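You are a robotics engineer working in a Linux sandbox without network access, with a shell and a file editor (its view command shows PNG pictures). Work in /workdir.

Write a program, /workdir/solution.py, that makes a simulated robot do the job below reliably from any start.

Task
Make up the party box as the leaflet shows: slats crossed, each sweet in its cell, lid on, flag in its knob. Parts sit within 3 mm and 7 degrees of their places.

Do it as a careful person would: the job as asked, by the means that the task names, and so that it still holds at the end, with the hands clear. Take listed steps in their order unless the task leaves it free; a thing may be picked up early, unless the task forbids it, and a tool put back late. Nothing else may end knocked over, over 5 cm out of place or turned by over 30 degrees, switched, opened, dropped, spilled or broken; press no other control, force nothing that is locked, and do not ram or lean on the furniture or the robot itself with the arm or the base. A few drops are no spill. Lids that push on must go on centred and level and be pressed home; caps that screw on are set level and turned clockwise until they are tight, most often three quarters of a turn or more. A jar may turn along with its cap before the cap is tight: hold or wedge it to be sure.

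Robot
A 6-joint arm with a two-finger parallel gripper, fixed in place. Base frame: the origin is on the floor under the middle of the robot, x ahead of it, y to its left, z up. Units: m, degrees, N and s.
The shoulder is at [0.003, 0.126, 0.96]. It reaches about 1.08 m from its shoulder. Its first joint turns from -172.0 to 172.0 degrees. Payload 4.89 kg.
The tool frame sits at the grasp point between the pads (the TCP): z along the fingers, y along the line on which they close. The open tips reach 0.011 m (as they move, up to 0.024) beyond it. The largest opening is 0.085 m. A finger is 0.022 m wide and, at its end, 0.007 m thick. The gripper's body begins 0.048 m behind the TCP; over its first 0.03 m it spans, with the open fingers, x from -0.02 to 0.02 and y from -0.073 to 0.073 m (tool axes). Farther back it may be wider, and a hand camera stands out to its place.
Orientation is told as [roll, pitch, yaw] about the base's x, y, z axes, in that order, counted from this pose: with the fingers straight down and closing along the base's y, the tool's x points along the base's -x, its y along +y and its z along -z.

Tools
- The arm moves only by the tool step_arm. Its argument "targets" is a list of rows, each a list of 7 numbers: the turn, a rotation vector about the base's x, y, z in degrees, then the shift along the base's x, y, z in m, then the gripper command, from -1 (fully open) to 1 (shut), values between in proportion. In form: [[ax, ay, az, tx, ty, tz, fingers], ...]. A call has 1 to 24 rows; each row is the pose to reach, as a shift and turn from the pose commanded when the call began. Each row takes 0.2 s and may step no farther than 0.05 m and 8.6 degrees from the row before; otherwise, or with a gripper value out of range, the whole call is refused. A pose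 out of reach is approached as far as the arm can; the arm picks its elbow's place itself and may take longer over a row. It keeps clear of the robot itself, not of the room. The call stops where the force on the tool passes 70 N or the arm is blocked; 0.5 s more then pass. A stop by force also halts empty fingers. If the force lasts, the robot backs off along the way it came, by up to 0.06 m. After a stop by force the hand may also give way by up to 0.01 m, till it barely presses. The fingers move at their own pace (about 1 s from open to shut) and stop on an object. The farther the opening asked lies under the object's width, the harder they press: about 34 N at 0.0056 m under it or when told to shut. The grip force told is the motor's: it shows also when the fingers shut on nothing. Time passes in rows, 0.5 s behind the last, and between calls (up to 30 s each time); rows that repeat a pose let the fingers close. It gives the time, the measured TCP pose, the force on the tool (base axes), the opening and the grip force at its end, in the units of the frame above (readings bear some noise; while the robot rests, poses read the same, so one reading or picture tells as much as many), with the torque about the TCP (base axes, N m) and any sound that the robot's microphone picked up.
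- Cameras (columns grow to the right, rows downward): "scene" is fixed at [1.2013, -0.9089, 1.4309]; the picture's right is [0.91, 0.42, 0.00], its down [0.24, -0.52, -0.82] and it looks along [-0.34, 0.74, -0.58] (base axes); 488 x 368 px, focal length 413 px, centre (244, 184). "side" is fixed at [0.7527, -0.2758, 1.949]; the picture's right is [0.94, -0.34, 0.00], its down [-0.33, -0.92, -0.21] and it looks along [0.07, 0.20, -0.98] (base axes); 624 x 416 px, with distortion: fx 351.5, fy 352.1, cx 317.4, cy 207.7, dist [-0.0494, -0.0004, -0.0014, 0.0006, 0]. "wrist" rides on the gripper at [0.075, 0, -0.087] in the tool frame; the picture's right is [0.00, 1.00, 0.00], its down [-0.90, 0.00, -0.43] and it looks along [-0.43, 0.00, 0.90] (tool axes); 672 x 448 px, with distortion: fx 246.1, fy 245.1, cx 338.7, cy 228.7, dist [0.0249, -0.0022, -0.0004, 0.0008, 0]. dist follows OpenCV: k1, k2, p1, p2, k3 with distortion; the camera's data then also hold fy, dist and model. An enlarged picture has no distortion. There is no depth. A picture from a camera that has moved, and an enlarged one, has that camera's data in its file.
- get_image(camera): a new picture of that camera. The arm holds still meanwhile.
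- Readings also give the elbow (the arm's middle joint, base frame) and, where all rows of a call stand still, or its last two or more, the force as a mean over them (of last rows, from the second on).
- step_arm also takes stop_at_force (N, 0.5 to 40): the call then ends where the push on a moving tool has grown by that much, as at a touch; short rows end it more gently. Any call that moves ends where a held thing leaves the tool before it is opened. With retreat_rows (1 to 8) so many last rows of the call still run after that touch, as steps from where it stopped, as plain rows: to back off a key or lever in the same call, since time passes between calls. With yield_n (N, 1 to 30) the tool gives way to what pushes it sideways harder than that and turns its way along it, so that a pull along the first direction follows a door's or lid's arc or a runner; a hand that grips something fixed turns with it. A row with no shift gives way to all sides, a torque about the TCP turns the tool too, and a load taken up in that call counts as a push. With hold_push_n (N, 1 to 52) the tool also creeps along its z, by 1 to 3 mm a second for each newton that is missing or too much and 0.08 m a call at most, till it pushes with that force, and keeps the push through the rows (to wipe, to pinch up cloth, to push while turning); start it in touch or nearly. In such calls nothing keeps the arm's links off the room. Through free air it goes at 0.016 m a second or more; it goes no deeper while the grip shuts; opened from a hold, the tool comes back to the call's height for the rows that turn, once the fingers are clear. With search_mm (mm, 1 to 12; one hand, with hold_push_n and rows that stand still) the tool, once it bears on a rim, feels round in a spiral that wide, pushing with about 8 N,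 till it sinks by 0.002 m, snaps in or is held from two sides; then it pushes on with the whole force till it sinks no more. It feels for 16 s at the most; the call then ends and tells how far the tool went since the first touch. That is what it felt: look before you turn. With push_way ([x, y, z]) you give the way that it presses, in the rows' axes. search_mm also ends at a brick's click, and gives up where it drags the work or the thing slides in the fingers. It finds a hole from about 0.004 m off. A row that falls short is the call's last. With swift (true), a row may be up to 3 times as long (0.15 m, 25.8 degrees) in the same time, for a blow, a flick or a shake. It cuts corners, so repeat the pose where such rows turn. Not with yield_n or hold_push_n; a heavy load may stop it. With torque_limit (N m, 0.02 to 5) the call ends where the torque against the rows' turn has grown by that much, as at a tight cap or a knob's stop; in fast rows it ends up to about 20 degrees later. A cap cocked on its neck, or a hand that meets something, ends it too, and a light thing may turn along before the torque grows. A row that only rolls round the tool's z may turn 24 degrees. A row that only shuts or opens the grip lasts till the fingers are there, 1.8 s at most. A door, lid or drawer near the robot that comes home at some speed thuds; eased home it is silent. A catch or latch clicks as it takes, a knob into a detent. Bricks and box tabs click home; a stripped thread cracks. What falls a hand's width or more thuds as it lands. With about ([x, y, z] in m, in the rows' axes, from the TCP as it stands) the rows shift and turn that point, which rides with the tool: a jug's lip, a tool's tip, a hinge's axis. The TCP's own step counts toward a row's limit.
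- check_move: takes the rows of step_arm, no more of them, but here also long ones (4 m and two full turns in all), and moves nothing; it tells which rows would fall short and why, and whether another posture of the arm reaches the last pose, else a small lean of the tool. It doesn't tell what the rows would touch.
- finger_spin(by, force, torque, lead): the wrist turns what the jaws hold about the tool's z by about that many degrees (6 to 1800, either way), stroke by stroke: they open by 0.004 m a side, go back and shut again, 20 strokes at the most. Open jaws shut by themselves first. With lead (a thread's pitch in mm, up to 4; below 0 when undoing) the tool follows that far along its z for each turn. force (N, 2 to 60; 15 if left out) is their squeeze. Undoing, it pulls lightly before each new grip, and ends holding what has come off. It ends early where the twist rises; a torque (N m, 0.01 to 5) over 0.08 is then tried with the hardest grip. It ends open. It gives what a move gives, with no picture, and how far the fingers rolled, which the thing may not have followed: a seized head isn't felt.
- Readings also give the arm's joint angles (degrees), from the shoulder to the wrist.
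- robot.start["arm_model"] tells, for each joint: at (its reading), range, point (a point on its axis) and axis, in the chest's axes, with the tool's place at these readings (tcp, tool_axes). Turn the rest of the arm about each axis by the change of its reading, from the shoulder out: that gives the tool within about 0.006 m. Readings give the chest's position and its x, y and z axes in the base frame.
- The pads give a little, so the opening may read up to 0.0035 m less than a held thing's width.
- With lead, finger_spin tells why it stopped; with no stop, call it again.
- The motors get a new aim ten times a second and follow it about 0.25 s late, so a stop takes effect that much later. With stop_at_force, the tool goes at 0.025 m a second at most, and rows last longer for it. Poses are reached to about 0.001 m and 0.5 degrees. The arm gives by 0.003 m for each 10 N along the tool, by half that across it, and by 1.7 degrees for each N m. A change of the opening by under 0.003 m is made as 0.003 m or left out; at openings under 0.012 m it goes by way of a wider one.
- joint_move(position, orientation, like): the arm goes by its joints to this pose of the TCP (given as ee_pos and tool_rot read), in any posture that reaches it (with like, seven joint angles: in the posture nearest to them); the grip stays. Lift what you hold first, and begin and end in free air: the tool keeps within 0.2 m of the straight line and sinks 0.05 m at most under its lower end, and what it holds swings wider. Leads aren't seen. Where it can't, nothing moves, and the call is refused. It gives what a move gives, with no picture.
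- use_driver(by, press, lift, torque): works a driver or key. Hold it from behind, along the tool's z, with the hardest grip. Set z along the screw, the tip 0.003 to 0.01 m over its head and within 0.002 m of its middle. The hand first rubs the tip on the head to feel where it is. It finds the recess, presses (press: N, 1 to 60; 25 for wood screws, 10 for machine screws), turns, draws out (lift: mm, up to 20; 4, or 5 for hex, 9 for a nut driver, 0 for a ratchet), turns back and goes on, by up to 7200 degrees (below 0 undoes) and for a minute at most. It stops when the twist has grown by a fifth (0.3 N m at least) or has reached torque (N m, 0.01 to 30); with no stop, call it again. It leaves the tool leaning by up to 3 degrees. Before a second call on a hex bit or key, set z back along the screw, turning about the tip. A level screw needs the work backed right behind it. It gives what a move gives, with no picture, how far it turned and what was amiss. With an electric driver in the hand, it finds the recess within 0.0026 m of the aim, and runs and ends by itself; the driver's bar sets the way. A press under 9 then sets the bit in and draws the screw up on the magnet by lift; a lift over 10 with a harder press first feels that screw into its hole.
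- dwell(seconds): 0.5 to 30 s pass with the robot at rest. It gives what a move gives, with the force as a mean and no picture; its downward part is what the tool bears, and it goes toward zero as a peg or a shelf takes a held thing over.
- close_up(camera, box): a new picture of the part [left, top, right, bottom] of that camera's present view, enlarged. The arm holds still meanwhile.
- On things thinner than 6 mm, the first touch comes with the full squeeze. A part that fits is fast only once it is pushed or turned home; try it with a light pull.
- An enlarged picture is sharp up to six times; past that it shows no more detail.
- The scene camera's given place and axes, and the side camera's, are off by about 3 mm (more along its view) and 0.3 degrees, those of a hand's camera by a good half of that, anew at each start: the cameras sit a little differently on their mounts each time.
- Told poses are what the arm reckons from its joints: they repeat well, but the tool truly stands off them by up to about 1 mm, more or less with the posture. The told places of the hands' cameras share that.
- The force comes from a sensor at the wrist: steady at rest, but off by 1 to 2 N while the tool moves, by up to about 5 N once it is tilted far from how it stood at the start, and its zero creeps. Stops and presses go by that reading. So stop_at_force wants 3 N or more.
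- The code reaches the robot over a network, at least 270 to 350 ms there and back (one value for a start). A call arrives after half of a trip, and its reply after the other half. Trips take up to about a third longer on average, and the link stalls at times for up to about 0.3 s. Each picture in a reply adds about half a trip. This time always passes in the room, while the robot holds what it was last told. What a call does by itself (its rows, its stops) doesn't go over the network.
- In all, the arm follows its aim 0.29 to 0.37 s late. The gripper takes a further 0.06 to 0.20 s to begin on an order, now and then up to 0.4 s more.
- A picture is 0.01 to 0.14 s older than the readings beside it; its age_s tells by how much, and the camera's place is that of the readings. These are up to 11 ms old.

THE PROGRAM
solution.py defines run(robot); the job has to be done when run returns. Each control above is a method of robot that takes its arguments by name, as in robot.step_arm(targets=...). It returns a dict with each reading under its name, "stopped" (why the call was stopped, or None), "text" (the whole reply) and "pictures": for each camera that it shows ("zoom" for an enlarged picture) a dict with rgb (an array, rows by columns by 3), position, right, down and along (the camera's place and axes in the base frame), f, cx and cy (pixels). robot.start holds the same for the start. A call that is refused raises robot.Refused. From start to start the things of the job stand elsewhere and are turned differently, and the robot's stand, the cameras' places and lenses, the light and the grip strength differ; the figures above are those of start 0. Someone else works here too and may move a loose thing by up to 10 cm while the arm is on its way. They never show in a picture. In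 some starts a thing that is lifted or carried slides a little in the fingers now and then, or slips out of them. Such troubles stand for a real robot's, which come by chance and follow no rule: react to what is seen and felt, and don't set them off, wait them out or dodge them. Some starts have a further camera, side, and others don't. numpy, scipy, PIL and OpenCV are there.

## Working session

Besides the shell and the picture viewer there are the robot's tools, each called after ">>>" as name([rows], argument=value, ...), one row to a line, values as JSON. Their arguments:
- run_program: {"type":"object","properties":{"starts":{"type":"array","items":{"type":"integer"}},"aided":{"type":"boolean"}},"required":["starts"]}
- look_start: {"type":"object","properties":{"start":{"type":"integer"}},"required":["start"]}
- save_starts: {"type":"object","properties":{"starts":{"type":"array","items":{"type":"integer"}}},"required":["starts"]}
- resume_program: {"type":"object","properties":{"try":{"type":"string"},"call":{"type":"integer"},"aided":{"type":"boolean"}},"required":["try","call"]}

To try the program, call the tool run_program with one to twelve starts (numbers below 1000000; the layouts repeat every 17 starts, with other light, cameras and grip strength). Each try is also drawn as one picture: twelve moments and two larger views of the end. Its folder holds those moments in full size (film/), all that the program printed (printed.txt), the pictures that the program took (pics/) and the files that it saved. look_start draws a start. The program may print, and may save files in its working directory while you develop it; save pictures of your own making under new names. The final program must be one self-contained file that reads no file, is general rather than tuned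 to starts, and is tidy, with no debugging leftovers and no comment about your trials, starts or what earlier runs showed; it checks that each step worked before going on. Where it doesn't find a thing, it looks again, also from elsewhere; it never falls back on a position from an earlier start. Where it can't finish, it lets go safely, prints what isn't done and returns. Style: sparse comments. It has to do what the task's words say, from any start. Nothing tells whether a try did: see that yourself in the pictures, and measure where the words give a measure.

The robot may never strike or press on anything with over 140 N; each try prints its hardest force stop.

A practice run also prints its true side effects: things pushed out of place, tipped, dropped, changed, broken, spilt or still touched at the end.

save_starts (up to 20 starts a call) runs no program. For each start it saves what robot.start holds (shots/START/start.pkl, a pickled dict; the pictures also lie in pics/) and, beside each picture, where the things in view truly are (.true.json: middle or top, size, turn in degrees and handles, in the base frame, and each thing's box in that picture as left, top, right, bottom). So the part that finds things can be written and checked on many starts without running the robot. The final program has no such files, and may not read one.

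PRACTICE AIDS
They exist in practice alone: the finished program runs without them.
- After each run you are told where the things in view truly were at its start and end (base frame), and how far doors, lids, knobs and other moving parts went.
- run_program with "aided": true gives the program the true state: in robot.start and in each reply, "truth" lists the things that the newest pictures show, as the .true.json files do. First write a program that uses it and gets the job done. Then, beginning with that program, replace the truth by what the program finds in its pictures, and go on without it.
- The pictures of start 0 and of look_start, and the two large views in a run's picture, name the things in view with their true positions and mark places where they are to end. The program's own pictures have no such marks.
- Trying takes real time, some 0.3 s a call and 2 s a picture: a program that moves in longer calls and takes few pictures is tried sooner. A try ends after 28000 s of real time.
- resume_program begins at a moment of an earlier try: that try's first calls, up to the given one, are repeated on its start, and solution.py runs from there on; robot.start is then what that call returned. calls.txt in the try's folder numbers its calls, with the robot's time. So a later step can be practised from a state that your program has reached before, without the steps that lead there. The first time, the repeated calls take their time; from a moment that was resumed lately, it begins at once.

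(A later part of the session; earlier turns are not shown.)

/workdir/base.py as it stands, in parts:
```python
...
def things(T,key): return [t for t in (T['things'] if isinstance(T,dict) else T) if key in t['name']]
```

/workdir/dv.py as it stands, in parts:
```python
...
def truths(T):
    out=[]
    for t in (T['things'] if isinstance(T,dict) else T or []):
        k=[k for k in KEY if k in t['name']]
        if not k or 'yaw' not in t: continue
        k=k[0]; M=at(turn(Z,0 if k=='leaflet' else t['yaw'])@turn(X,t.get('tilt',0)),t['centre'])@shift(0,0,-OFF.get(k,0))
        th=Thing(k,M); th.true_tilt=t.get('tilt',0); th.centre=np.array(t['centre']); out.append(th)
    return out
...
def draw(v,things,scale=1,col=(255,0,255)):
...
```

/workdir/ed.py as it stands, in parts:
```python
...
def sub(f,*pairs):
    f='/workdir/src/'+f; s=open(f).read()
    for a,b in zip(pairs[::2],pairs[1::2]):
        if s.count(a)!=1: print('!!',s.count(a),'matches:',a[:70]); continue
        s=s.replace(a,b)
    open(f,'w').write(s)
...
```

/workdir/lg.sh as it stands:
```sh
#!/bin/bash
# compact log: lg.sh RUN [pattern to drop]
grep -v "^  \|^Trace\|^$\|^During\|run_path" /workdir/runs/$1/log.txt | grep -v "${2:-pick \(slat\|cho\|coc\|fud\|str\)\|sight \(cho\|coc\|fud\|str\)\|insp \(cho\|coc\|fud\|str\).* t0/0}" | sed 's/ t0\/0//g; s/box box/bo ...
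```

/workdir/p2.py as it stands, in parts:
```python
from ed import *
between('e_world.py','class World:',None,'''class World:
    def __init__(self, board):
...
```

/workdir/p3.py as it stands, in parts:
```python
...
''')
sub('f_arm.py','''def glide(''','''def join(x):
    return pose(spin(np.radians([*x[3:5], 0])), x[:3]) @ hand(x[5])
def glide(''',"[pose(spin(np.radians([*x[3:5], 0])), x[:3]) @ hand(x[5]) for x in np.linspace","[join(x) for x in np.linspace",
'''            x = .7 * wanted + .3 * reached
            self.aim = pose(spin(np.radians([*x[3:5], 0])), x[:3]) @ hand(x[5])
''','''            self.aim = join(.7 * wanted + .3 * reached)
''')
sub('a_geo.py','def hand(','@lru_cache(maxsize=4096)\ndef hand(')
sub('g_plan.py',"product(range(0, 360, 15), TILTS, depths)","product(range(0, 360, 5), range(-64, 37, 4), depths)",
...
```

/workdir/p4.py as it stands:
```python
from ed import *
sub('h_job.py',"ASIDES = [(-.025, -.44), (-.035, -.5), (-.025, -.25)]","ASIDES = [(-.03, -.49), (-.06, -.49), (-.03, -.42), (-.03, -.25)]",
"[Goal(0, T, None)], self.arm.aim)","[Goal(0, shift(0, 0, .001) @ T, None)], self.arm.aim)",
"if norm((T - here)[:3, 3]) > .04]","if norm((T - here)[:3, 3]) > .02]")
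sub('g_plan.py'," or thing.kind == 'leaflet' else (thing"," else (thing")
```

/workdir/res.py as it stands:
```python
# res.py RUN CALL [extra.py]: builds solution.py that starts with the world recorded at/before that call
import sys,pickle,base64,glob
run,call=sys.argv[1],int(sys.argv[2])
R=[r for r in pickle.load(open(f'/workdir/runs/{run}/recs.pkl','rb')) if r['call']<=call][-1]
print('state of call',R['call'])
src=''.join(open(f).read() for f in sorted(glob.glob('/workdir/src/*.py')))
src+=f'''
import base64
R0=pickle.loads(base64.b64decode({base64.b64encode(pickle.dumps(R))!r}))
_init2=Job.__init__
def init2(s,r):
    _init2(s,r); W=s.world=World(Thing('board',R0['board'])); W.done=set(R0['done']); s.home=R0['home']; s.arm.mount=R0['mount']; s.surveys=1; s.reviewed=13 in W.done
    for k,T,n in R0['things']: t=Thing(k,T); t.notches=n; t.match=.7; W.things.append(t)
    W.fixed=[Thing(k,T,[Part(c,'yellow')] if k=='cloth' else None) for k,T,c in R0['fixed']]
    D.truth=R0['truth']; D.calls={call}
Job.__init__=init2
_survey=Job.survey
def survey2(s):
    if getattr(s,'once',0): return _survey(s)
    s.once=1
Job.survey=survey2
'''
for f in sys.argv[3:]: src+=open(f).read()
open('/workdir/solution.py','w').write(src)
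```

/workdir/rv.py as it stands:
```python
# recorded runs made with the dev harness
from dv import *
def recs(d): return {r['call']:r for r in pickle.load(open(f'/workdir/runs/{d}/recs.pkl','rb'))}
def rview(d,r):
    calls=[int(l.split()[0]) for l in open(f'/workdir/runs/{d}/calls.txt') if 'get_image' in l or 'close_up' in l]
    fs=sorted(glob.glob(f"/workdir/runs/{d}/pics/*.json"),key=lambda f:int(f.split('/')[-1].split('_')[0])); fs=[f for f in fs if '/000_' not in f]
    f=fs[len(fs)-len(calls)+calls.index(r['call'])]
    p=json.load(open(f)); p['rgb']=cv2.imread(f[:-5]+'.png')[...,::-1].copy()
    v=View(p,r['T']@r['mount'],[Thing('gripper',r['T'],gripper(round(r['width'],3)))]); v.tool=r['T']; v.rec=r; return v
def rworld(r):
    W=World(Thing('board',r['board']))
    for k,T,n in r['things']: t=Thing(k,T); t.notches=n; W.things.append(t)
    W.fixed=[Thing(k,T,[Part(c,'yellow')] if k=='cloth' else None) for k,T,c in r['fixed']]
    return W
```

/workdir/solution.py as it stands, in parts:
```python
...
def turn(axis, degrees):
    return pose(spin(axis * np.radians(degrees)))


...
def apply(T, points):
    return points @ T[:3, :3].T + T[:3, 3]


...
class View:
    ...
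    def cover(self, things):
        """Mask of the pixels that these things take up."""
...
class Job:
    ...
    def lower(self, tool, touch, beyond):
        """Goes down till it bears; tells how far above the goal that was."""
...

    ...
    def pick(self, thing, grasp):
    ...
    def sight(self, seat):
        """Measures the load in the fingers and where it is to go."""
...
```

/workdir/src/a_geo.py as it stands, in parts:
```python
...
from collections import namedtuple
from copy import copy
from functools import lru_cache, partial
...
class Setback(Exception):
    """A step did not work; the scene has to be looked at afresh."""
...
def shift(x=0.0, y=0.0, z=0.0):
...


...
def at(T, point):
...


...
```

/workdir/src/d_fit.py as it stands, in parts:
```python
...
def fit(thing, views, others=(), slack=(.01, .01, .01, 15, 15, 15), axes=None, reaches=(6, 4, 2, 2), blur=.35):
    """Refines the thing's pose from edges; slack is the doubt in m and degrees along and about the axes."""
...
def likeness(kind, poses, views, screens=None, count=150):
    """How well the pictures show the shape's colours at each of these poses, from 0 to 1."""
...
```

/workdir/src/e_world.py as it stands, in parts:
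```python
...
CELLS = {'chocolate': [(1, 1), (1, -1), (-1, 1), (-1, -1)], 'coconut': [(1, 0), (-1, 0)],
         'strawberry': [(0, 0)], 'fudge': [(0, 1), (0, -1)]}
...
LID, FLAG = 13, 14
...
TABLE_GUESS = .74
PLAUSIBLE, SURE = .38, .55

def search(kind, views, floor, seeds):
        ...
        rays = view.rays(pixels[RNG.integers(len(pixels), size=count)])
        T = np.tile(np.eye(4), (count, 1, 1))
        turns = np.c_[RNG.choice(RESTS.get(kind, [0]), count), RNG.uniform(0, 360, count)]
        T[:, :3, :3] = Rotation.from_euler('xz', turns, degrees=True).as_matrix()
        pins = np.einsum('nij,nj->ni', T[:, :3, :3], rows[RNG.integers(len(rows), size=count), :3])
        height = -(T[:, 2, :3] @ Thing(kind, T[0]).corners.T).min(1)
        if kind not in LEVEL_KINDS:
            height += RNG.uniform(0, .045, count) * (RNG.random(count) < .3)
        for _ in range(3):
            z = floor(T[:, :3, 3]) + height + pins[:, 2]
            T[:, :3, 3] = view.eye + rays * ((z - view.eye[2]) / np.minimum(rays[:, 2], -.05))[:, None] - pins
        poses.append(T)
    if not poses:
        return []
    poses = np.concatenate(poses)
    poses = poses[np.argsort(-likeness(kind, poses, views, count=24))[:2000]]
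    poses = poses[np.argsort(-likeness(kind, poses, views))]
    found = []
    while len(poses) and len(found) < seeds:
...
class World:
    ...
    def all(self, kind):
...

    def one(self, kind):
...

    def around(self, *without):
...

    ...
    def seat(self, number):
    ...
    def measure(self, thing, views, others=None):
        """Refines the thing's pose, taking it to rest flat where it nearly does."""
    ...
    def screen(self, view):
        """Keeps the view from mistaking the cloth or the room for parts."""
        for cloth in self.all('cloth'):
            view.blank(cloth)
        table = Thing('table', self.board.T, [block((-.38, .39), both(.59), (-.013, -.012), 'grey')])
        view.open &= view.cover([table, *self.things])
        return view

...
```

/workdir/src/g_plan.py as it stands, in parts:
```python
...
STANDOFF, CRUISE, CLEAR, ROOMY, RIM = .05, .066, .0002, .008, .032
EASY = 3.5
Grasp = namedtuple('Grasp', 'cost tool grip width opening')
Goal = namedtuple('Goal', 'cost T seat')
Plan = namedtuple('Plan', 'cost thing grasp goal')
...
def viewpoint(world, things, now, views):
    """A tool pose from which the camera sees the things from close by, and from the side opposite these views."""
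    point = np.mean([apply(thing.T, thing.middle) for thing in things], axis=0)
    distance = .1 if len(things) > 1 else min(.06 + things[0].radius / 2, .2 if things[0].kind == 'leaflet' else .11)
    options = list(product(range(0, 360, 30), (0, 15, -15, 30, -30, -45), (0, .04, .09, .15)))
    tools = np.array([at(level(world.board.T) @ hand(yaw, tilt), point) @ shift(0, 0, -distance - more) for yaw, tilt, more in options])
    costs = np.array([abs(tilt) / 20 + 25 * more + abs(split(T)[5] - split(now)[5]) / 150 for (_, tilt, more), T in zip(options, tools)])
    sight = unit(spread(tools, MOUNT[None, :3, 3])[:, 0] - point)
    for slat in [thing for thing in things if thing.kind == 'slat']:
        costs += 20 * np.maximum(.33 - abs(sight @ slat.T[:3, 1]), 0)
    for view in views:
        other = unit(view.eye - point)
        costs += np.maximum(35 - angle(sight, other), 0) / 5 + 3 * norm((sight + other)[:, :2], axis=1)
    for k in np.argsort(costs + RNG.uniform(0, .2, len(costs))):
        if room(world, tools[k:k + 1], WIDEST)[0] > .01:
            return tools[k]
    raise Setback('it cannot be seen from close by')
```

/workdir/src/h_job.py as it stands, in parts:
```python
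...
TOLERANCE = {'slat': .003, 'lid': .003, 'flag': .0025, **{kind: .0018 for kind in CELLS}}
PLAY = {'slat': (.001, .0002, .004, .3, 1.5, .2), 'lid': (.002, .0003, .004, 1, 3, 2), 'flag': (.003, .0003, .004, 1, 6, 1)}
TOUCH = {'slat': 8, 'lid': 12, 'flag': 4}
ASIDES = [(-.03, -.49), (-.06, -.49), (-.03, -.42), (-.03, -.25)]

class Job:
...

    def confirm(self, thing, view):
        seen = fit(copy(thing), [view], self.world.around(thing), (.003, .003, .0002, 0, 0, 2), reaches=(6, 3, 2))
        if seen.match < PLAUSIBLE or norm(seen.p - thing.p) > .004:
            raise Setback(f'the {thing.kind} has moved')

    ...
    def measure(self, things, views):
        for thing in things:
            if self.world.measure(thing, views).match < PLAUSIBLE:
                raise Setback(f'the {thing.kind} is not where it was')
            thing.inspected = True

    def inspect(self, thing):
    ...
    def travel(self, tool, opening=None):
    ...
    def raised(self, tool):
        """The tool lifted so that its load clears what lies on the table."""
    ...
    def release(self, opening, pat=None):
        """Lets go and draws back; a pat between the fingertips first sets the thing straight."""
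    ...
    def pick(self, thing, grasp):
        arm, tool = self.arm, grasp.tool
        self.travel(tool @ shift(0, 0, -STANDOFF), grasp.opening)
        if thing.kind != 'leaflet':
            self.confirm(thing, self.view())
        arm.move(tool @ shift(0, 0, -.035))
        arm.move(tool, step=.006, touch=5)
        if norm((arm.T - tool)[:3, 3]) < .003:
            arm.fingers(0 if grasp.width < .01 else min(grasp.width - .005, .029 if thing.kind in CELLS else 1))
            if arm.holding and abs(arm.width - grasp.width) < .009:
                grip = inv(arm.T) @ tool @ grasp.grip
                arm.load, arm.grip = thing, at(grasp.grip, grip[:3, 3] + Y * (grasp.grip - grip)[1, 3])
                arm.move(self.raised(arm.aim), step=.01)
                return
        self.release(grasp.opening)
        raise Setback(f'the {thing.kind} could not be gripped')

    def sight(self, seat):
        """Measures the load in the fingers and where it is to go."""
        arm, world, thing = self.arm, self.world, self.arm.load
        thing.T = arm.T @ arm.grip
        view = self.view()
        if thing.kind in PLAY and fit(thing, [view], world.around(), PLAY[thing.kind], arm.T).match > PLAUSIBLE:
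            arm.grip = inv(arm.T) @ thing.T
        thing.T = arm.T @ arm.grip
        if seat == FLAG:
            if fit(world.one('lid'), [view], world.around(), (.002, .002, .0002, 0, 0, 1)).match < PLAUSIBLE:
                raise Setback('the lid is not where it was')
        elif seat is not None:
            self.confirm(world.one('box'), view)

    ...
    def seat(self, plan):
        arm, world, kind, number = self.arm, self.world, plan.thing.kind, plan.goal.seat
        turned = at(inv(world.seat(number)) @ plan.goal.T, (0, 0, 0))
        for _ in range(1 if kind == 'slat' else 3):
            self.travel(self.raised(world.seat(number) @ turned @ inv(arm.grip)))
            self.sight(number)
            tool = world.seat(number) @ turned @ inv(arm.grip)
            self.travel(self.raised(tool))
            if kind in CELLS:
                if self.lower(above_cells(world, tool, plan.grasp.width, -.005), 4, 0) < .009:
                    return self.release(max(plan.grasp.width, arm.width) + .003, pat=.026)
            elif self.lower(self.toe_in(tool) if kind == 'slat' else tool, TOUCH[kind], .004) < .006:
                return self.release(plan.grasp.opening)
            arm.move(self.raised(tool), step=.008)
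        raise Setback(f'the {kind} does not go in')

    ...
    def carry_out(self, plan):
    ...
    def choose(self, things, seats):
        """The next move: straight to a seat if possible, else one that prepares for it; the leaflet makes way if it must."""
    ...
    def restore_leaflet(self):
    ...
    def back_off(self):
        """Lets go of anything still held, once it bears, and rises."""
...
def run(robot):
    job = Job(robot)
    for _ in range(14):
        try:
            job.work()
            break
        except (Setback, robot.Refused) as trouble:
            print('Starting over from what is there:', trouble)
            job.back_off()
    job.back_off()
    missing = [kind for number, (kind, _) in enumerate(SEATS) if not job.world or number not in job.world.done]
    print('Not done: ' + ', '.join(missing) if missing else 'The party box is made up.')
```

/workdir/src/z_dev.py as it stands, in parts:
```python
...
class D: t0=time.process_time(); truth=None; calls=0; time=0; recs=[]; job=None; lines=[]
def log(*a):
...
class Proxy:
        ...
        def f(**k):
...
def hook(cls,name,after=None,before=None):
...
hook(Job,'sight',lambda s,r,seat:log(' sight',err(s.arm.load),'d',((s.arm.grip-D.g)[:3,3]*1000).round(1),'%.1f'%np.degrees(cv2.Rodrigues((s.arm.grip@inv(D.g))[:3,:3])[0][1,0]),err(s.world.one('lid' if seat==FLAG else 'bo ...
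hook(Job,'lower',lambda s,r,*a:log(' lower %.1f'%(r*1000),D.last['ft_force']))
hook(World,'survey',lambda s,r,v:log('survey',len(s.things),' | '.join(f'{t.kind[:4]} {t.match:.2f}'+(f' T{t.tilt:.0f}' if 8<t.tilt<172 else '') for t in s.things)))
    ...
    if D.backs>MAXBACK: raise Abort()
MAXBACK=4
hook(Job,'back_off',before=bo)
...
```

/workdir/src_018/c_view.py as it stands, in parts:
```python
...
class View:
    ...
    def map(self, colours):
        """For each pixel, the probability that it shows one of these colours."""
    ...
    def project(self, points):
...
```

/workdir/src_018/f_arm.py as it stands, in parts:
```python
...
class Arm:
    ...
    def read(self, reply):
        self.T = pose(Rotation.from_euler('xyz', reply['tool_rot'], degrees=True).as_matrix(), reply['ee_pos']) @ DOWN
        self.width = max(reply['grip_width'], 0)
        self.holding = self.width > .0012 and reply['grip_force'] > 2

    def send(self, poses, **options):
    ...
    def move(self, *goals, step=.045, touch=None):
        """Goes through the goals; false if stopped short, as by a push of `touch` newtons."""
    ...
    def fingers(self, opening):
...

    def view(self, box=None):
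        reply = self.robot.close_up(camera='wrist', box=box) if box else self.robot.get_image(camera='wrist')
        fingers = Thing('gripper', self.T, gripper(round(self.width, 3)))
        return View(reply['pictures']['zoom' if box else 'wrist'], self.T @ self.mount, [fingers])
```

View /workdir/m1.png

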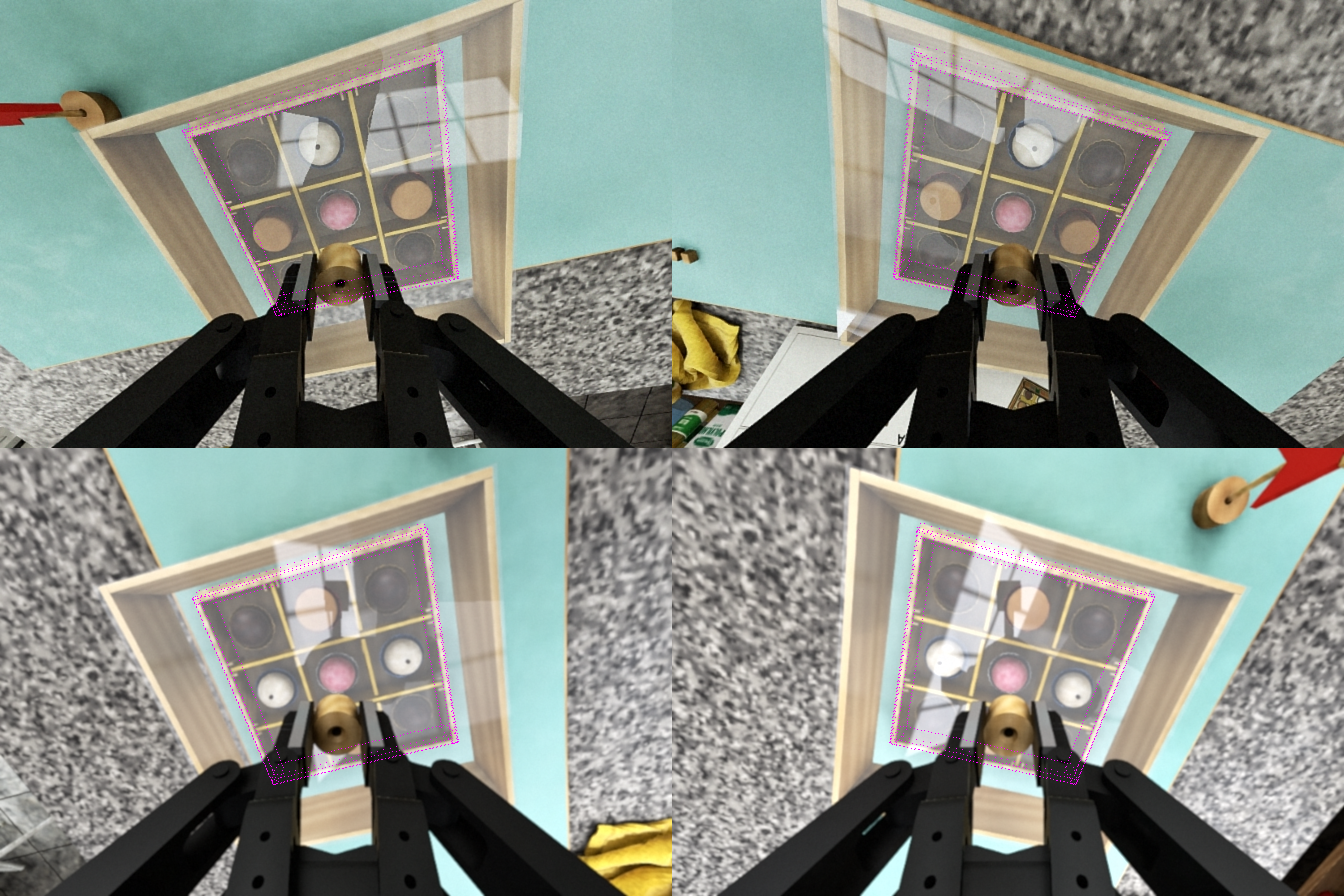

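```bash
cd /workdir && grep -n "leaf" runs/021_start12/log.txt | cut -c1-130 | head -20; cat > t18.py <<'E'
from rv import *
for d,c in (('021_start10',390),('021_start12',433),('021_start0',379)):
    r=recs(d)[c]; v=rview(d,r); W=rworld(r); W.done=r['done']; lid=W.one('lid'); lid.T=r['T']@r['grip']; b=W.one('box'); o=[]
    for dx,dy in ((0,0),(.003,0),(.006,0),(0,.008),(.015,0),(0,-.02),(.02,.02),(.04,0),(-.05,.05),(0,.09)):
      h=copy(b); h.T=shift(dx,dy)@b.T; s=fit(copy(h),[v],W.around(b),(.003,.003,.0002,0,0,2),reaches=(6,3,2)); o.append('%.2f/%.1f'%(s.match,norm(s.p-h.p)*1000))
    print(o)
ims=[]
d='021_start10'; R=recs(d)
for cs in ((468,471),(483,486)):
    V=[rview(d,R[c]) for c in cs]; W=rworld(R[cs[0]]); l=W.one('leaflet'); W.measure(l,V); print(l.p,l.match,likeness('leaflet',l.T[None],V,W.things))
    for v in V: ims.append(draw(v,[l]))
cv2.imwrite('m1.png',np.vstack([np.hstack(ims[:2]),np.hstack(ims[2:4])]))
E
python t18.py
```

```text
1:[13] survey 17 leaf 0.61 | box 0.87 | lid 0.59 | flag 0.61 | slat 0.71 | slat 0.68 T169 | slat 0.68 | slat 0.57 | choc 0.71 | ch
40:[171]  insp leafl e2.7,1.8,0.6 y0.0 t0/0 m0.42 
41:[171] == leaflet [ 0.613 -0.128  0.741] T0 -> None [ 0.577 -0.621  0.744] yaw 90,90 tilt 0,0 w0.003 c0.3 t=421
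42:[176]  pick leafl e2.7,1.8,0.6 y0.0 t0/0 m0.42 w 0.0027 19.7
44:[185] SETBACK in inspect the leaflet is not where it was ['leafl e3.6,8.2,0.7 y3.2 t0/0 m0.38']
45:[198] survey 17 leaf 0.55 | box 0.90 | lid 0.64 | flag 0.61 T9 | slat 0.81 | slat 0.79 | slat 0.73 | slat 0.70 | choc 0.79 | ch
54:[242] survey 17 leaf 0.44 | box 0.90 | lid 0.64 | flag 0.70 | slat 0.79 | slat 0.76 | slat 0.74 | slat 0.72 | choc 0.75 | choc 
107:[450] survey 17 leaf 0.47 | box 0.90 | lid 0.62 | flag 0.70 T8 | slat 0.74 | slat 0.73 | slat 0.73 | slat 0.70 | choc 0.78 | c
115:[484] survey 17 leaf 0.52 | box 0.90 | lid 0.63 | flag 0.63 | slat 0.72 | slat 0.69 | slat 0.68 | slat 0.65 | choc 0.77 | choc
['0.39/0.6', '0.40/2.3', '0.41/0.7', '0.11/4.1', '0.31/1.5', '0.17/3.3', '0.04/1.3', '0.34/0.5', '0.16/7.1', '0.11/5.6']
['0.32/0.2', '0.32/3.0', '0.32/6.0', '0.26/1.0', '0.17/1.6', '0.39/0.9', '0.03/0.2', '0.22/0.6', '0.25/5.9', '0.25/6.6']
['0.56/0.8', '0.56/3.7', '0.56/6.7', '0.55/8.5', '0.39/0.6', '0.36/2.8', '0.16/2.1', '0.27/0.9', '0.07/2.6', '0.18/4.7']
[ 0.4521 -0.183   0.7411] 0.5122444537947655 [0.5964]
[ 0.3979 -0.6755  0.7406] 0.42520906690021254 [0.5424]
```

View /workdir/m1.png

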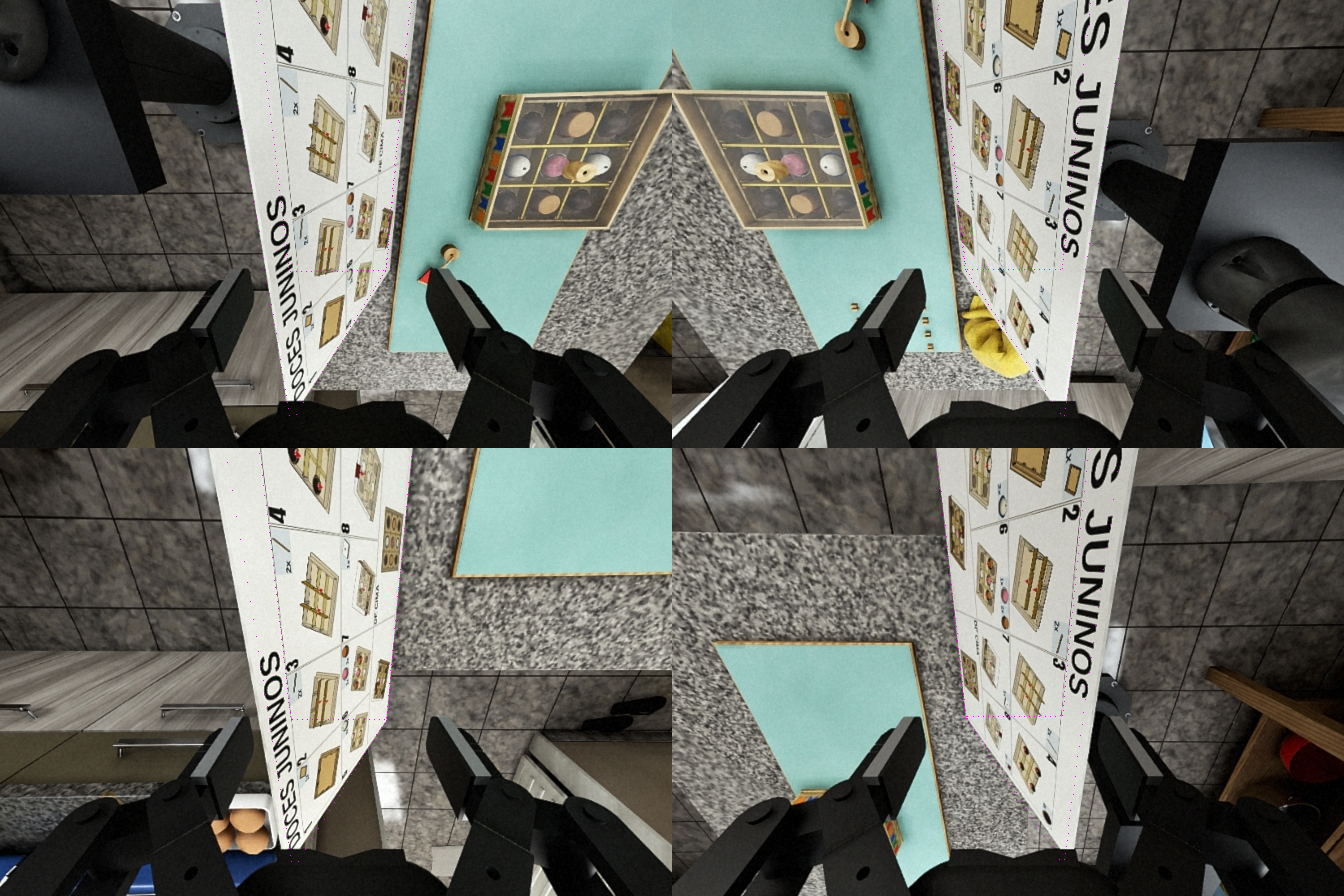

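```bash
cd /workdir && cat > t18.py <<'E'
from rv import *
d='021_start3'; R=recs(d); print(list(R))
ims=[]
for cs,a in (((87,89,96),99),((114,117,119),119),((127,129,136),139),((154,157,159),159)):
  W=rworld(R[a]); row=[]
  print(a,[(t.centre,t.true_tilt) for t in truths(R[a]['truth']) if t.kind=='slat'],[(t.p,round(t.tilt)) for t in W.all('slat')])
  for c in cs:
    c=min(R,key=lambda k:abs(k-c)); v=rview(d,R[c]); im=draw(v,W.all('slat'),2); p=np.array([.765,.255,.76])
    q=v.project(p); h=int(.12*v.f[0]/norm(p-v.eye)*2); row.append(cv2.resize(cv2.getRectSubPix(im,(2*h,3*h//2),tuple(map(float,q*2))),(480,360)))
  ims.append(np.hstack(row))
cv2.imwrite('m1.png',np.vstack(ims))
E
python t18.py
```

```text
[4, 6, 8, 10, 13, 15, 16, 18, 21, 23, 26, 28, 31, 33, 39, 46, 49, 51, 54, 56, 62, 69, 72, 74, 77, 79, 87, 89, 91, 93, 96, 99, 101, 103, 105, 108, 110, 113, 115, 117, 120, 127, 129, 131, 133, 136, 139, 141, 143, 145, 148, 150, 152, 154, 157, 159, 175, 178, 180, 186, 193, 196]
99 [(array([ 0.797, -0.129,  0.77 ]), 0), (array([ 0.854, -0.13 ,  0.77 ]), 0), (array([0.76 , 0.244, 0.764]), 177), (array([0.766, 0.253, 0.763]), 149)] [(array([0.7633, 0.2502, 0.7614]), 145), (array([ 0.7974, -0.1293,  0.771 ]), 0), (array([ 0.8534, -0.1294,  0.771 ]), 0)]Traceback (most recent call last):
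  File "/workdir/t18.py", line 5, in <module>
    W=rworld(R[a]); row=[]
             ~^^^
KeyError: 119
```

View /workdir/m1.png

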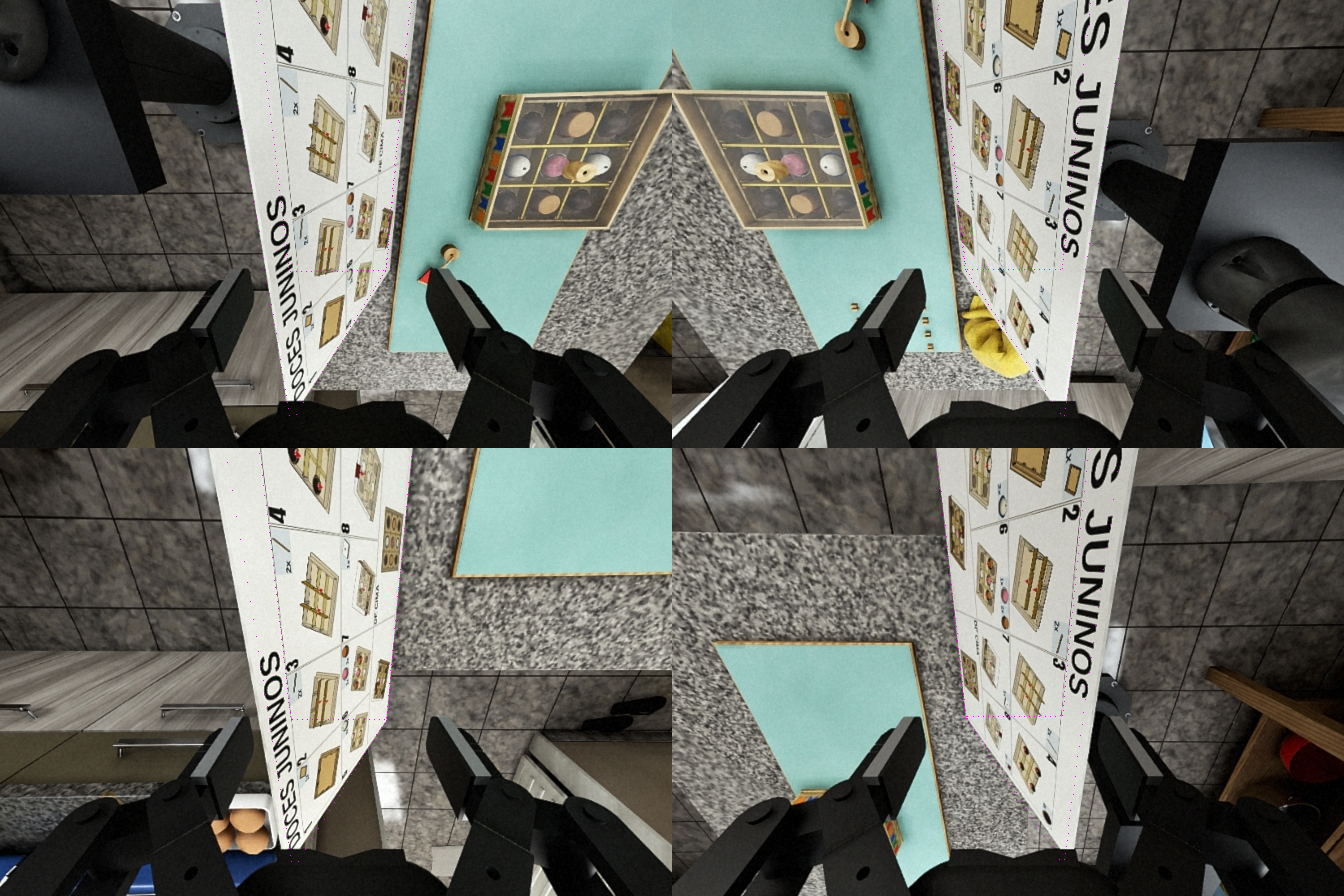

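```bash
cd /workdir && sed -i 's/((114,117,119),119)/((115,117,120),120)/' t18.py && python t18.py | tail -3
```

```text
120 [(array([ 0.797, -0.129,  0.77 ]), 0), (array([ 0.854, -0.13 ,  0.77 ]), 0), (array([0.76 , 0.244, 0.764]), 177), (array([0.766, 0.253, 0.763]), 149)] [(array([ 0.8531, -0.1299,  0.7703]), 0), (array([0.7656, 0.2509, 0.7668]), 139), (array([ 0.7971, -0.1298,  0.7703]), 0), (array([0.6535, 0.2432, 0.7855]), 19)]
139 [(array([ 0.797, -0.129,  0.77 ]), 0), (array([ 0.854, -0.13 ,  0.77 ]), 0), (array([0.76 , 0.265, 0.76 ]), 67), (array([0.766, 0.262, 0.758]), 113)] [(array([0.7628, 0.2636, 0.7597]), 111), (array([ 0.8531, -0.1295,  0.771 ]), 0), (array([ 0.7971, -0.1295,  0.771 ]), 0)]
159 [(array([ 0.797, -0.129,  0.77 ]), 0), (array([ 0.854, -0.13 ,  0.77 ]), 0), (array([0.76 , 0.265, 0.76 ]), 67), (array([0.766, 0.262, 0.758]), 113)] [(array([0.7648, 0.2636, 0.7603]), 77), (array([ 0.8532, -0.1298,  0.7701]), 0), (array([ 0.7972, -0.1297,  0.7701]), 0)]
```

View /workdir/m1.png

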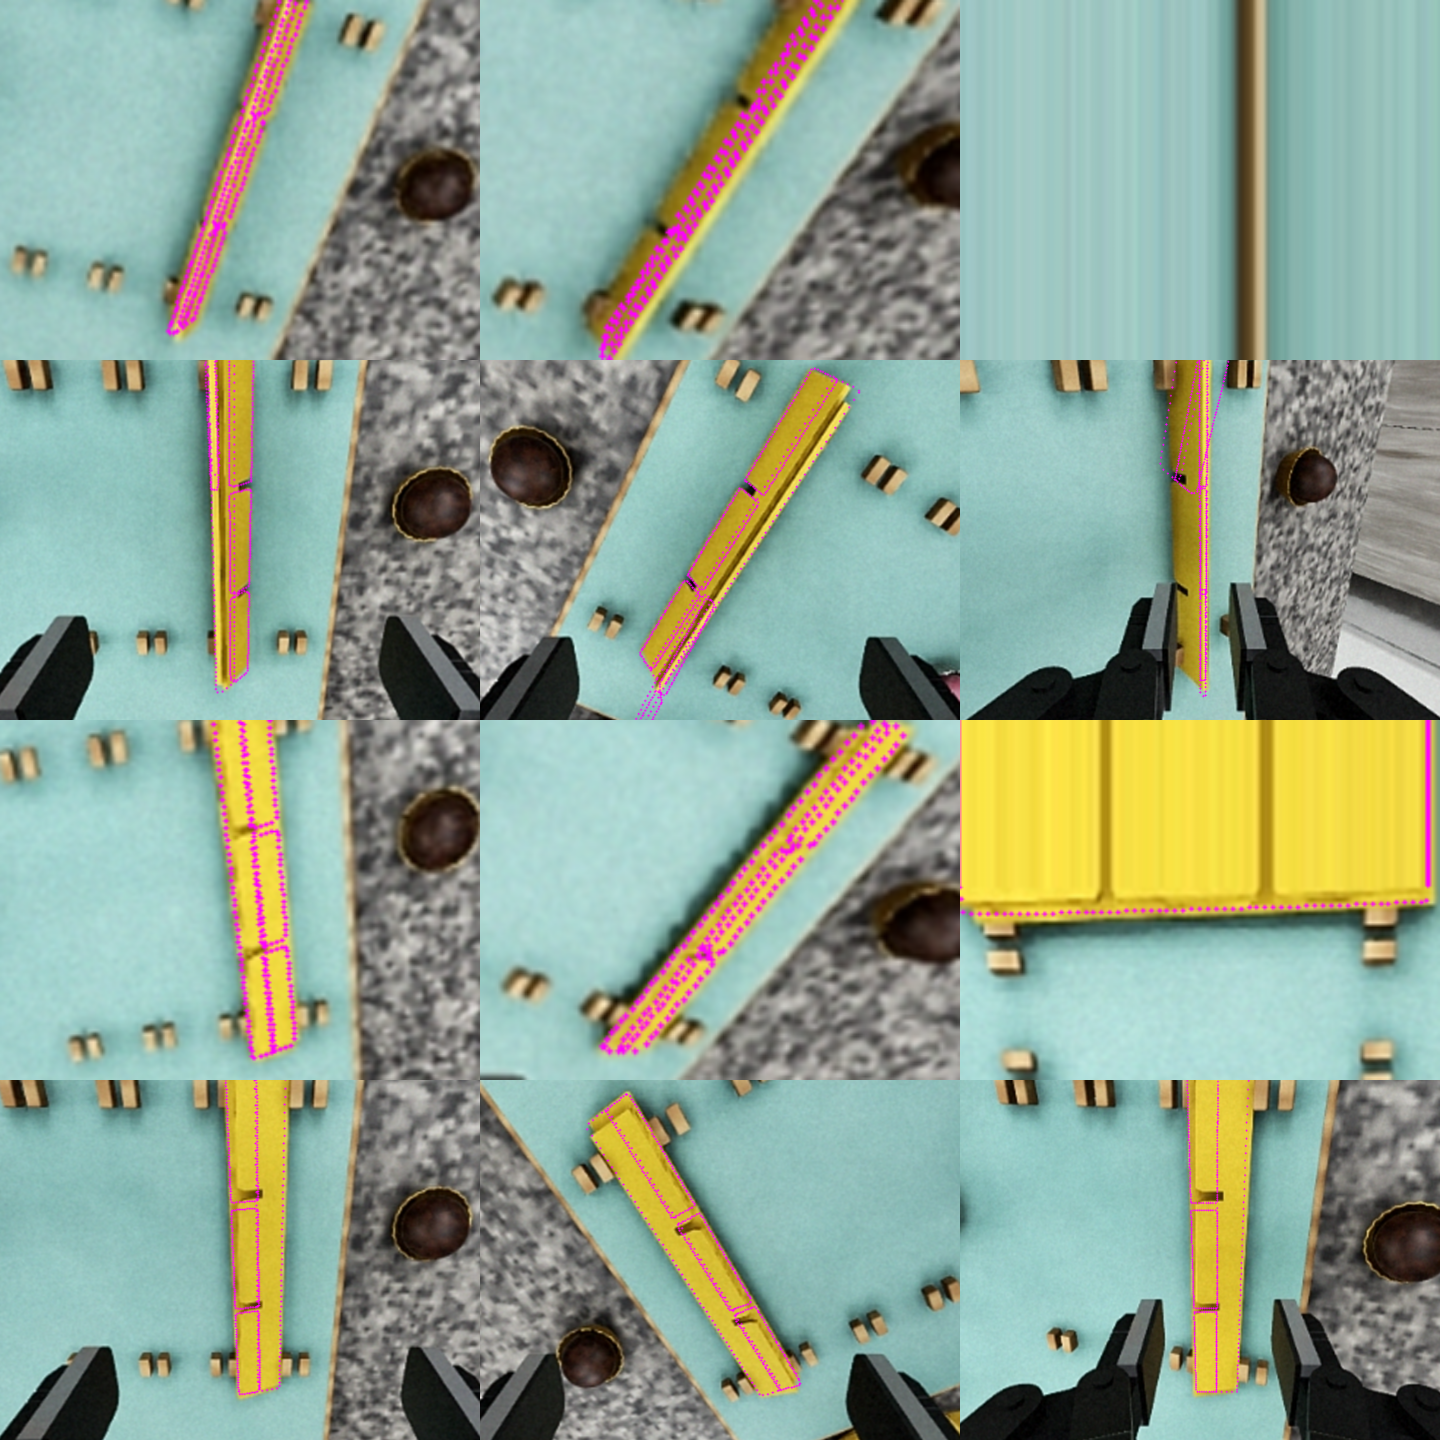

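```bash
cd /workdir && python - <<'E'
from ed import *
sub('f_arm.py',"""        self.width = max(reply['grip_width'], 0)
        self.holding = self.width > .0012 and reply['grip_force'] > 2
""","""        self.width, self.force = max(reply['grip_width'], 0), reply['grip_force']
        self.holding = self.width > .0012 and self.force > 1.5
""",
"""    def view(self, box=None):""","""    def clasp(self, width, delicate):
        \"\"\"Closes on a thing of about this width; on a delicate one in small steps, till it is just held.\"\"\"
        for under in np.arange(.002 if delicate else .005, .009, .001):
            self.fingers(width - under if width > .01 else 0)
            if self.force > 3:
                return self.holding and abs(self.width - width) < .009
            self.fingers(width + .003)
        return False

    def view(self, box=None):""")
sub('h_job.py',"""        if norm((arm.T - tool)[:3, 3]) < .003:
            arm.fingers(0 if grasp.width < .01 else min(grasp.width - .005, .029 if thing.kind in CELLS else 1))
            if arm.holding and abs(arm.width - grasp.width) < .009:
                grip = inv(arm.T) @ tool @ grasp.grip
                arm.load, arm.grip = thing, at(grasp.grip, grip[:3, 3] + Y * (grasp.grip - grip)[1, 3])
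                arm.move(self.raised(arm.aim), step=.01)
                return
        self.release(grasp.opening)
        raise Setback(f'the {thing.kind} could not be gripped')
""","""        if norm((arm.T - tool)[:3, 3]) > .003 or not arm.clasp(grasp.width, thing.kind == 'strawberry'):
            self.release(grasp.opening)
            raise Setback(f'the {thing.kind} could not be gripped')
        grip = inv(arm.T) @ tool @ grasp.grip
        arm.load, arm.grip = thing, at(grasp.grip, grip[:3, 3] + Y * (grasp.grip - grip)[1, 3])
        arm.move(self.raised(arm.aim), step=.01)
""",
"""    def confirm(self, thing, view):""","""    def confirm(self, thing, view, needed=PLAUSIBLE):""",
"if seen.match < PLAUSIBLE or norm(seen.p - thing.p) > .004:","if seen.match < needed or norm(seen.p - thing.p) > .004:",
"self.confirm(world.one('box'), view)","self.confirm(world.one('box'), view, THROUGH_GLASS if seat == LID else PLAUSIBLE)",
"'flag': (.003, .0003, .004, 1, 6, 1)}","'flag': (.001, .0003, .004, 1, 2, 1)}",
"""        for _ in range(1 if kind == 'slat' else 3):""","""        for aside in TRIES.get(kind, (0, 0, 0)):""",
"""            tool = world.seat(number) @ turned @ inv(arm.grip)
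            self.travel(self.raised(tool))""","""            tool = world.seat(number) @ turned @ inv(arm.grip)
            tool = shift(*aside * np.cross(Z, tool[:3, 1])) @ tool
            self.travel(self.raised(tool))""",
"TOUCH[kind], .004) < .006:","TOUCH[kind], .004) < (.01 if kind == 'flag' else .006):",
"ASIDES = ","TRIES = {'slat': (0,), 'flag': (0, .0015, -.0015, .003, -.003)}\nASIDES = ",
"for _ in range(14):","for _ in range(24):",
"""    job.back_off()
    missing =""","""    else:
        with suppress(Setback, robot.Refused):
            job.restore_leaflet()
    job.back_off()
    missing =""",
"""        for _ in range(3):
            leaflet = self.world.one('leaflet')
            if norm(leaflet.p - self.home[:3, 3]) < .02:""","""        for _ in range(3):
            leaflet = self.world and self.world.one('leaflet')
            if not leaflet or norm(leaflet.p - self.home[:3, 3]) < .02:""")
sub('a_geo.py',"from copy import copy","from contextlib import suppress\nfrom copy import copy")
sub('e_world.py',"PLAUSIBLE, SURE = .38, .55","THROUGH_GLASS, PLAUSIBLE, SURE = .22, .38, .55",
"view.open &= view.cover([table, *self.things])","view.open &= cv2.dilate(view.cover([table, *self.things]), np.ones((21, 21)))")
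sub('g_plan.py',"""    distance = .1 if len(things) > 1 else min(.06 + things[0].radius / 2, .2 if things[0].kind == 'leaflet' else .11)
""","""    distance = .1 if len(things) > 1 else .3 if things[0].kind == 'leaflet' else min(.06 + things[0].radius / 2, .11)
""",
"""    for slat in [thing for thing in things if thing.kind == 'slat']:
        costs += 20 * np.maximum(.33 - abs(sight @ slat.T[:3, 1]), 0)
""","""    for thing in things:
        costs += 20 * np.maximum(FACING.get(thing.kind, 0) - abs(sight @ thing.T[:3, 1]), 0)
""","EASY = 3.5\n","EASY = 3.5\nFACING = {'slat': .33, 'flag': .6}\n")
sub('z_dev.py',"MAXBACK=4","MAXBACK=9","hook(Job,'lower',","hook(Arm,'fingers',lambda s,r,w:s.force>1.5 and log(' fing %.4f'%w,s.width,s.force))\nhook(Job,'lower',")
E
cat > x4.py <<'E'
_run2=run
def run(robot):
    J=Job(Proxy(robot)); A=J.arm; W=J.world
    try:
        J.inspect(W.one('flag'))
        for k in range(5):
            f=W.one('flag'); J.carry_out(J.choose([f],{FLAG}))
            J.robot.dwell(seconds=20); J.inspect(f)
    except Exception: log(traceback.format_exc())
    pickle.dump(D.recs,open('recs.pkl','wb'))
E
python res.py 021_start0 388 x4.py && python -c "import runpy; runpy.run_path('solution.py')"
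```

```text
state of call 388
```

>>> resume_program(try="021_start0", call=388, aided=true)

```text
start 0: the program ran to its end; ended at 1370 s after 120 calls; force stops 0; side effects: sweets morango0 broken; picture: runs/025_start0/film.png
truly, at the start (base frame, m): divider slat middle [0.76, 0.165, 0.764], turned 180.0 degrees; divider slat middle [0.76, 0.205, 0.764], turned 180.0 degrees; divider slat middle [0.76, 0.245, 0.764], turned 180.0 degrees; divider slat middle [0.76, 0.285, 0.764], turned 180.0 degrees; chocolate sweet middle [0.996, -0.081, 0.756], turned -71.0 degrees; chocolate sweet middle [0.668, -0.059, 0.769], turned 89.0 degrees; chocolate sweet middle [0.833, 0.082, 0.769], turned -92.0 degrees; chocolate sweet middle [0.889, -0.318, 0.769], turned -67.0 degrees; coconut sweet middle [0.905, 0.088, 0.769], turned -165.0 degrees; coconut sweet middle [0.682, 0.006, 0.769], turned -168.0 degrees; peanut fudge middle [0.754, 0.017, 0.768], turned 59.0 degrees; peanut fudge middle [0.641, 0.125, 0.768], turned -5.0 degrees; strawberry sweet middle [0.767, 0.08, 0.769], turned -91.0 degrees; window lid middle [0.764, -0.491, 0.785], turned 87.0 degrees; little flag middle [0.71, -0.293, 0.794], turned 90.0 degrees; yellow t-shirt middle [0.512, 0.246, 0.772], its own corners (two of the hem, then the upper outer ends) [[0.591, 0.25, 0.741], [0.519, 0.242, 0.741], [0.463, 0.344, 0.741], [0.567, 0.169, 0.741]], the middle of its top edge [0.428, 0.269, 0.745], 20% lying open
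truly, at the end (base frame, m): divider slat middle [0.799, -0.131, 0.77], turned 90.0 degrees; divider slat middle [0.856, -0.131, 0.77], turned -90.0 degrees; divider slat middle [0.827, -0.103, 0.77], turned -180.0 degrees; divider slat middle [0.826, -0.159, 0.77], turned -180.0 degrees; chocolate sweet middle [0.771, -0.188, 0.775], turned 133.0 degrees; chocolate sweet middle [0.77, -0.075, 0.775], turned 57.0 degrees; chocolate sweet middle [0.883, -0.074, 0.775], turned -57.0 degrees; chocolate sweet middle [0.883, -0.186, 0.775], turned -86.0 degrees; coconut sweet middle [0.882, -0.132, 0.775], turned 142.0 degrees; coconut sweet middle [0.77, -0.131, 0.775], turned -177.0 degrees; peanut fudge middle [0.826, -0.075, 0.774], turned 56.0 degrees; peanut fudge middle [0.826, -0.186, 0.774], turned -12.0 degrees; strawberry sweet middle [0.826, -0.131, 0.775], turned -123.0 degrees; window lid middle [0.826, -0.131, 0.791], turned 90.0 degrees; little flag middle [0.825, -0.128, 0.849], turned 90.0 degrees; sweets box middle [0.826, -0.131, 0.768], turned 90.0 degrees
```

```bash
cd /workdir && ./lg.sh 025_start0 fing
```

```text
[393]  insp flag e0.1,-0.4,0.1 y-0.4 t7/7 m0.83 
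[393] == flag [ 0.71  -0.289  0.752] T7 -> 14 [ 0.826 -0.131  0.807] yaw -90,-90 tilt -7,0 c0.7 t=1004
[399]  pick flag e0.1,-0.4,0.1 y-0.4 t7/7 m0.83 w 0.0043 30.6
[401]  sight flag e-0.7,-0.8,-1.5 y-0.2 m0.56 d [ 0.2 -0.   1. ] -0.0 lid e-0.3,0.2,0.8 y-0.1 m0.62
[403]  lower -1.5 [-0.1, -0.3, 0.9]
[410]  box e-0.2,0.2,0.9 y-0.1 m0.70 flag e0.0,-0.6,0.4 y0.0 t5/5 m0.87 off14:-0.3,-0.8,-0.3 TRUE 0.0,4.0,0.0
[416]  box e-0.0,0.3,0.9 y-0.2 m0.70 flag e0.2,-0.6,-0.0 y0.0 t5/5 m0.88 off14:-0.2,-0.8,-0.7 TRUE 0.0,4.0,0.0
[416] == flag [ 0.826 -0.132  0.807] T5 -> 14 [ 0.826 -0.131  0.807] yaw -90,-90 tilt 5,0 c0.5 t=1078
[422]  pick flag e0.2,-0.6,-0.0 y0.0 t5/5 m0.88 w 0.0043 30.4
[424]  sight flag e-0.4,0.1,-1.0 y-0.2 m0.55 d [-0.1 -0.   0.3] -0.0 lid e-0.1,-0.0,0.4 y-0.1 m0.62
[426]  lower -1.3 [-0.1, -0.6, 1.3]
[433]  box e0.2,0.3,0.9 y-0.2 m0.70 flag e0.3,0.4,0.3 y0.4 t5/5 m0.88 off14:0.4,0.5,-0.4 TRUE -1.0,-3.0,0.0
[439]  box e0.2,0.1,0.9 y-0.2 m0.70 flag e0.2,0.2,0.3 y0.5 t5/5 m0.87 off14:0.3,0.5,-0.4 TRUE -1.0,-3.0,0.0
[439] == flag [ 0.827 -0.13   0.807] T5 -> 14 [ 0.826 -0.131  0.807] yaw -90,-90 tilt -5,0 c0.6 t=1151
[445]  pick flag e0.2,0.2,0.3 y0.5 t5/5 m0.87 w 0.0043 30.7
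[447]  sight flag e-0.4,-0.8,-1.4 y0.5 t0/1 m0.55 d [-0. -0.  1.] -0.1 lid e-0.1,-0.2,0.6 y-0.1 m0.62
[449]  lower -1.8 [0.0, -0.8, 0.7]
[456]  box e0.1,0.2,0.9 y-0.2 m0.70 flag e0.0,0.2,0.0 y0.4 t5/5 m0.88 off14:0.1,0.8,-0.7 TRUE -1.0,-3.0,0.0
[462]  box e0.0,0.0,0.9 y-0.2 m0.70 flag e0.0,0.1,0.1 y0.2 t5/5 m0.88 off14:0.2,0.9,-0.6 TRUE -1.0,-3.0,0.0
[462] == flag [ 0.826 -0.13   0.807] T5 -> 14 [ 0.826 -0.131  0.807] yaw 90,90 tilt 5,0 c0.5 t=1224
[468]  pick flag e0.0,0.1,0.1 y0.2 t5/5 m0.88 w 0.0043 30.5
[470]  sight flag e-0.0,0.1,-0.0 y-0.4 m0.57 d [-0.2  0.   0.3] -0.1 lid e-0.2,0.4,0.5 y-0.1 m0.63
[472]  lower -1.0 [0.2, -0.1, 0.5]
[479]  box e-0.4,0.3,0.9 y-0.3 m0.70 flag e-0.5,0.2,0.2 y-0.2 t1/1 m0.87 off14:-0.7,0.2,-0.6 TRUE -1.0,0.0,0.0
[485]  box e-0.4,0.3,0.9 y-0.2 m0.70 flag e-0.4,0.2,0.5 y0.1 t1/1 m0.86 off14:-0.6,0.1,-0.4 TRUE -1.0,0.0,0.0
[485] == flag [ 0.825 -0.131  0.807] T1 -> 14 [ 0.826 -0.131  0.807] yaw -90,-90 c0.7 t=1296
[491]  pick flag e-0.4,0.2,0.5 y0.1 t1/1 m0.86 w 0.0043 30.7
[493]  sight flag e-0.5,-0.3,0.1 y-0.1 m0.53 d [-0.  -0.   0.4] -0.0 lid e-0.6,0.2,0.7 y-0.2 m0.63
[495]  lower -0.6 [-0.4, -0.3, 0.5]
[502]  box e-0.5,0.1,0.9 y-0.2 m0.70 flag e-0.2,0.1,0.2 y-0.3 t5/5 m0.88 off14:0.1,-0.8,-0.5 TRUE -1.0,3.0,0.0
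[508]  box e-0.5,0.5,0.9 y-0.2 m0.70 flag e-0.1,0.6,0.2 y-0.5 t5/5 m0.88 off14:0.0,-0.7,-0.5 TRUE -1.0,3.0,0.0
```

```bash
cd /workdir && cat > x4.py <<'E'
def run(robot):
    J=Job(Proxy(robot)); A=J.arm; W=J.world; f=W.one('flag')
    try:
        J.inspect(f)
        for k in range(12):
            plan=J.choose([f],{FLAG}); J.pick(f,plan.grasp)
            s=1 if k%2 else -1
            mod=[shift(0,s*.0004)@turn(X,-s*1.5),shift(s*.0004)@turn(Y,s*1.5),shift(0,s*.0008)@turn(X,-s*1.)][k//4]
            turned=at(inv(W.seat(14))@plan.goal.T,(0,0,0))@mod
            J.travel(J.raised(W.seat(14)@turned@inv(A.grip))); J.sight(14)
            tool=W.seat(14)@turned@inv(A.grip); J.travel(J.raised(tool)); J.lower(tool,4,.004); J.release(plan.grasp.opening)
            J.inspect(f); E=inv(W.seat(14))@f.T; G=turned
            log('RES',k,'aim tip',(G[:2,3]*1000).round(1),'lean',np.degrees(G[:2,2]).round(1),'got tip',(E[:2,3]*1000).round(1),'lean',np.degrees(E[:2,2]).round(1),'mid',(apply(E,f.middle)[:2]*1000).round(1))
    except Exception: log(traceback.format_exc())
    pickle.dump(D.recs,open('recs.pkl','wb'))
E
python res.py 021_start0 388 x4.py && python -c "import runpy; runpy.run_path('solution.py')"
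```

```text
state of call 388
```

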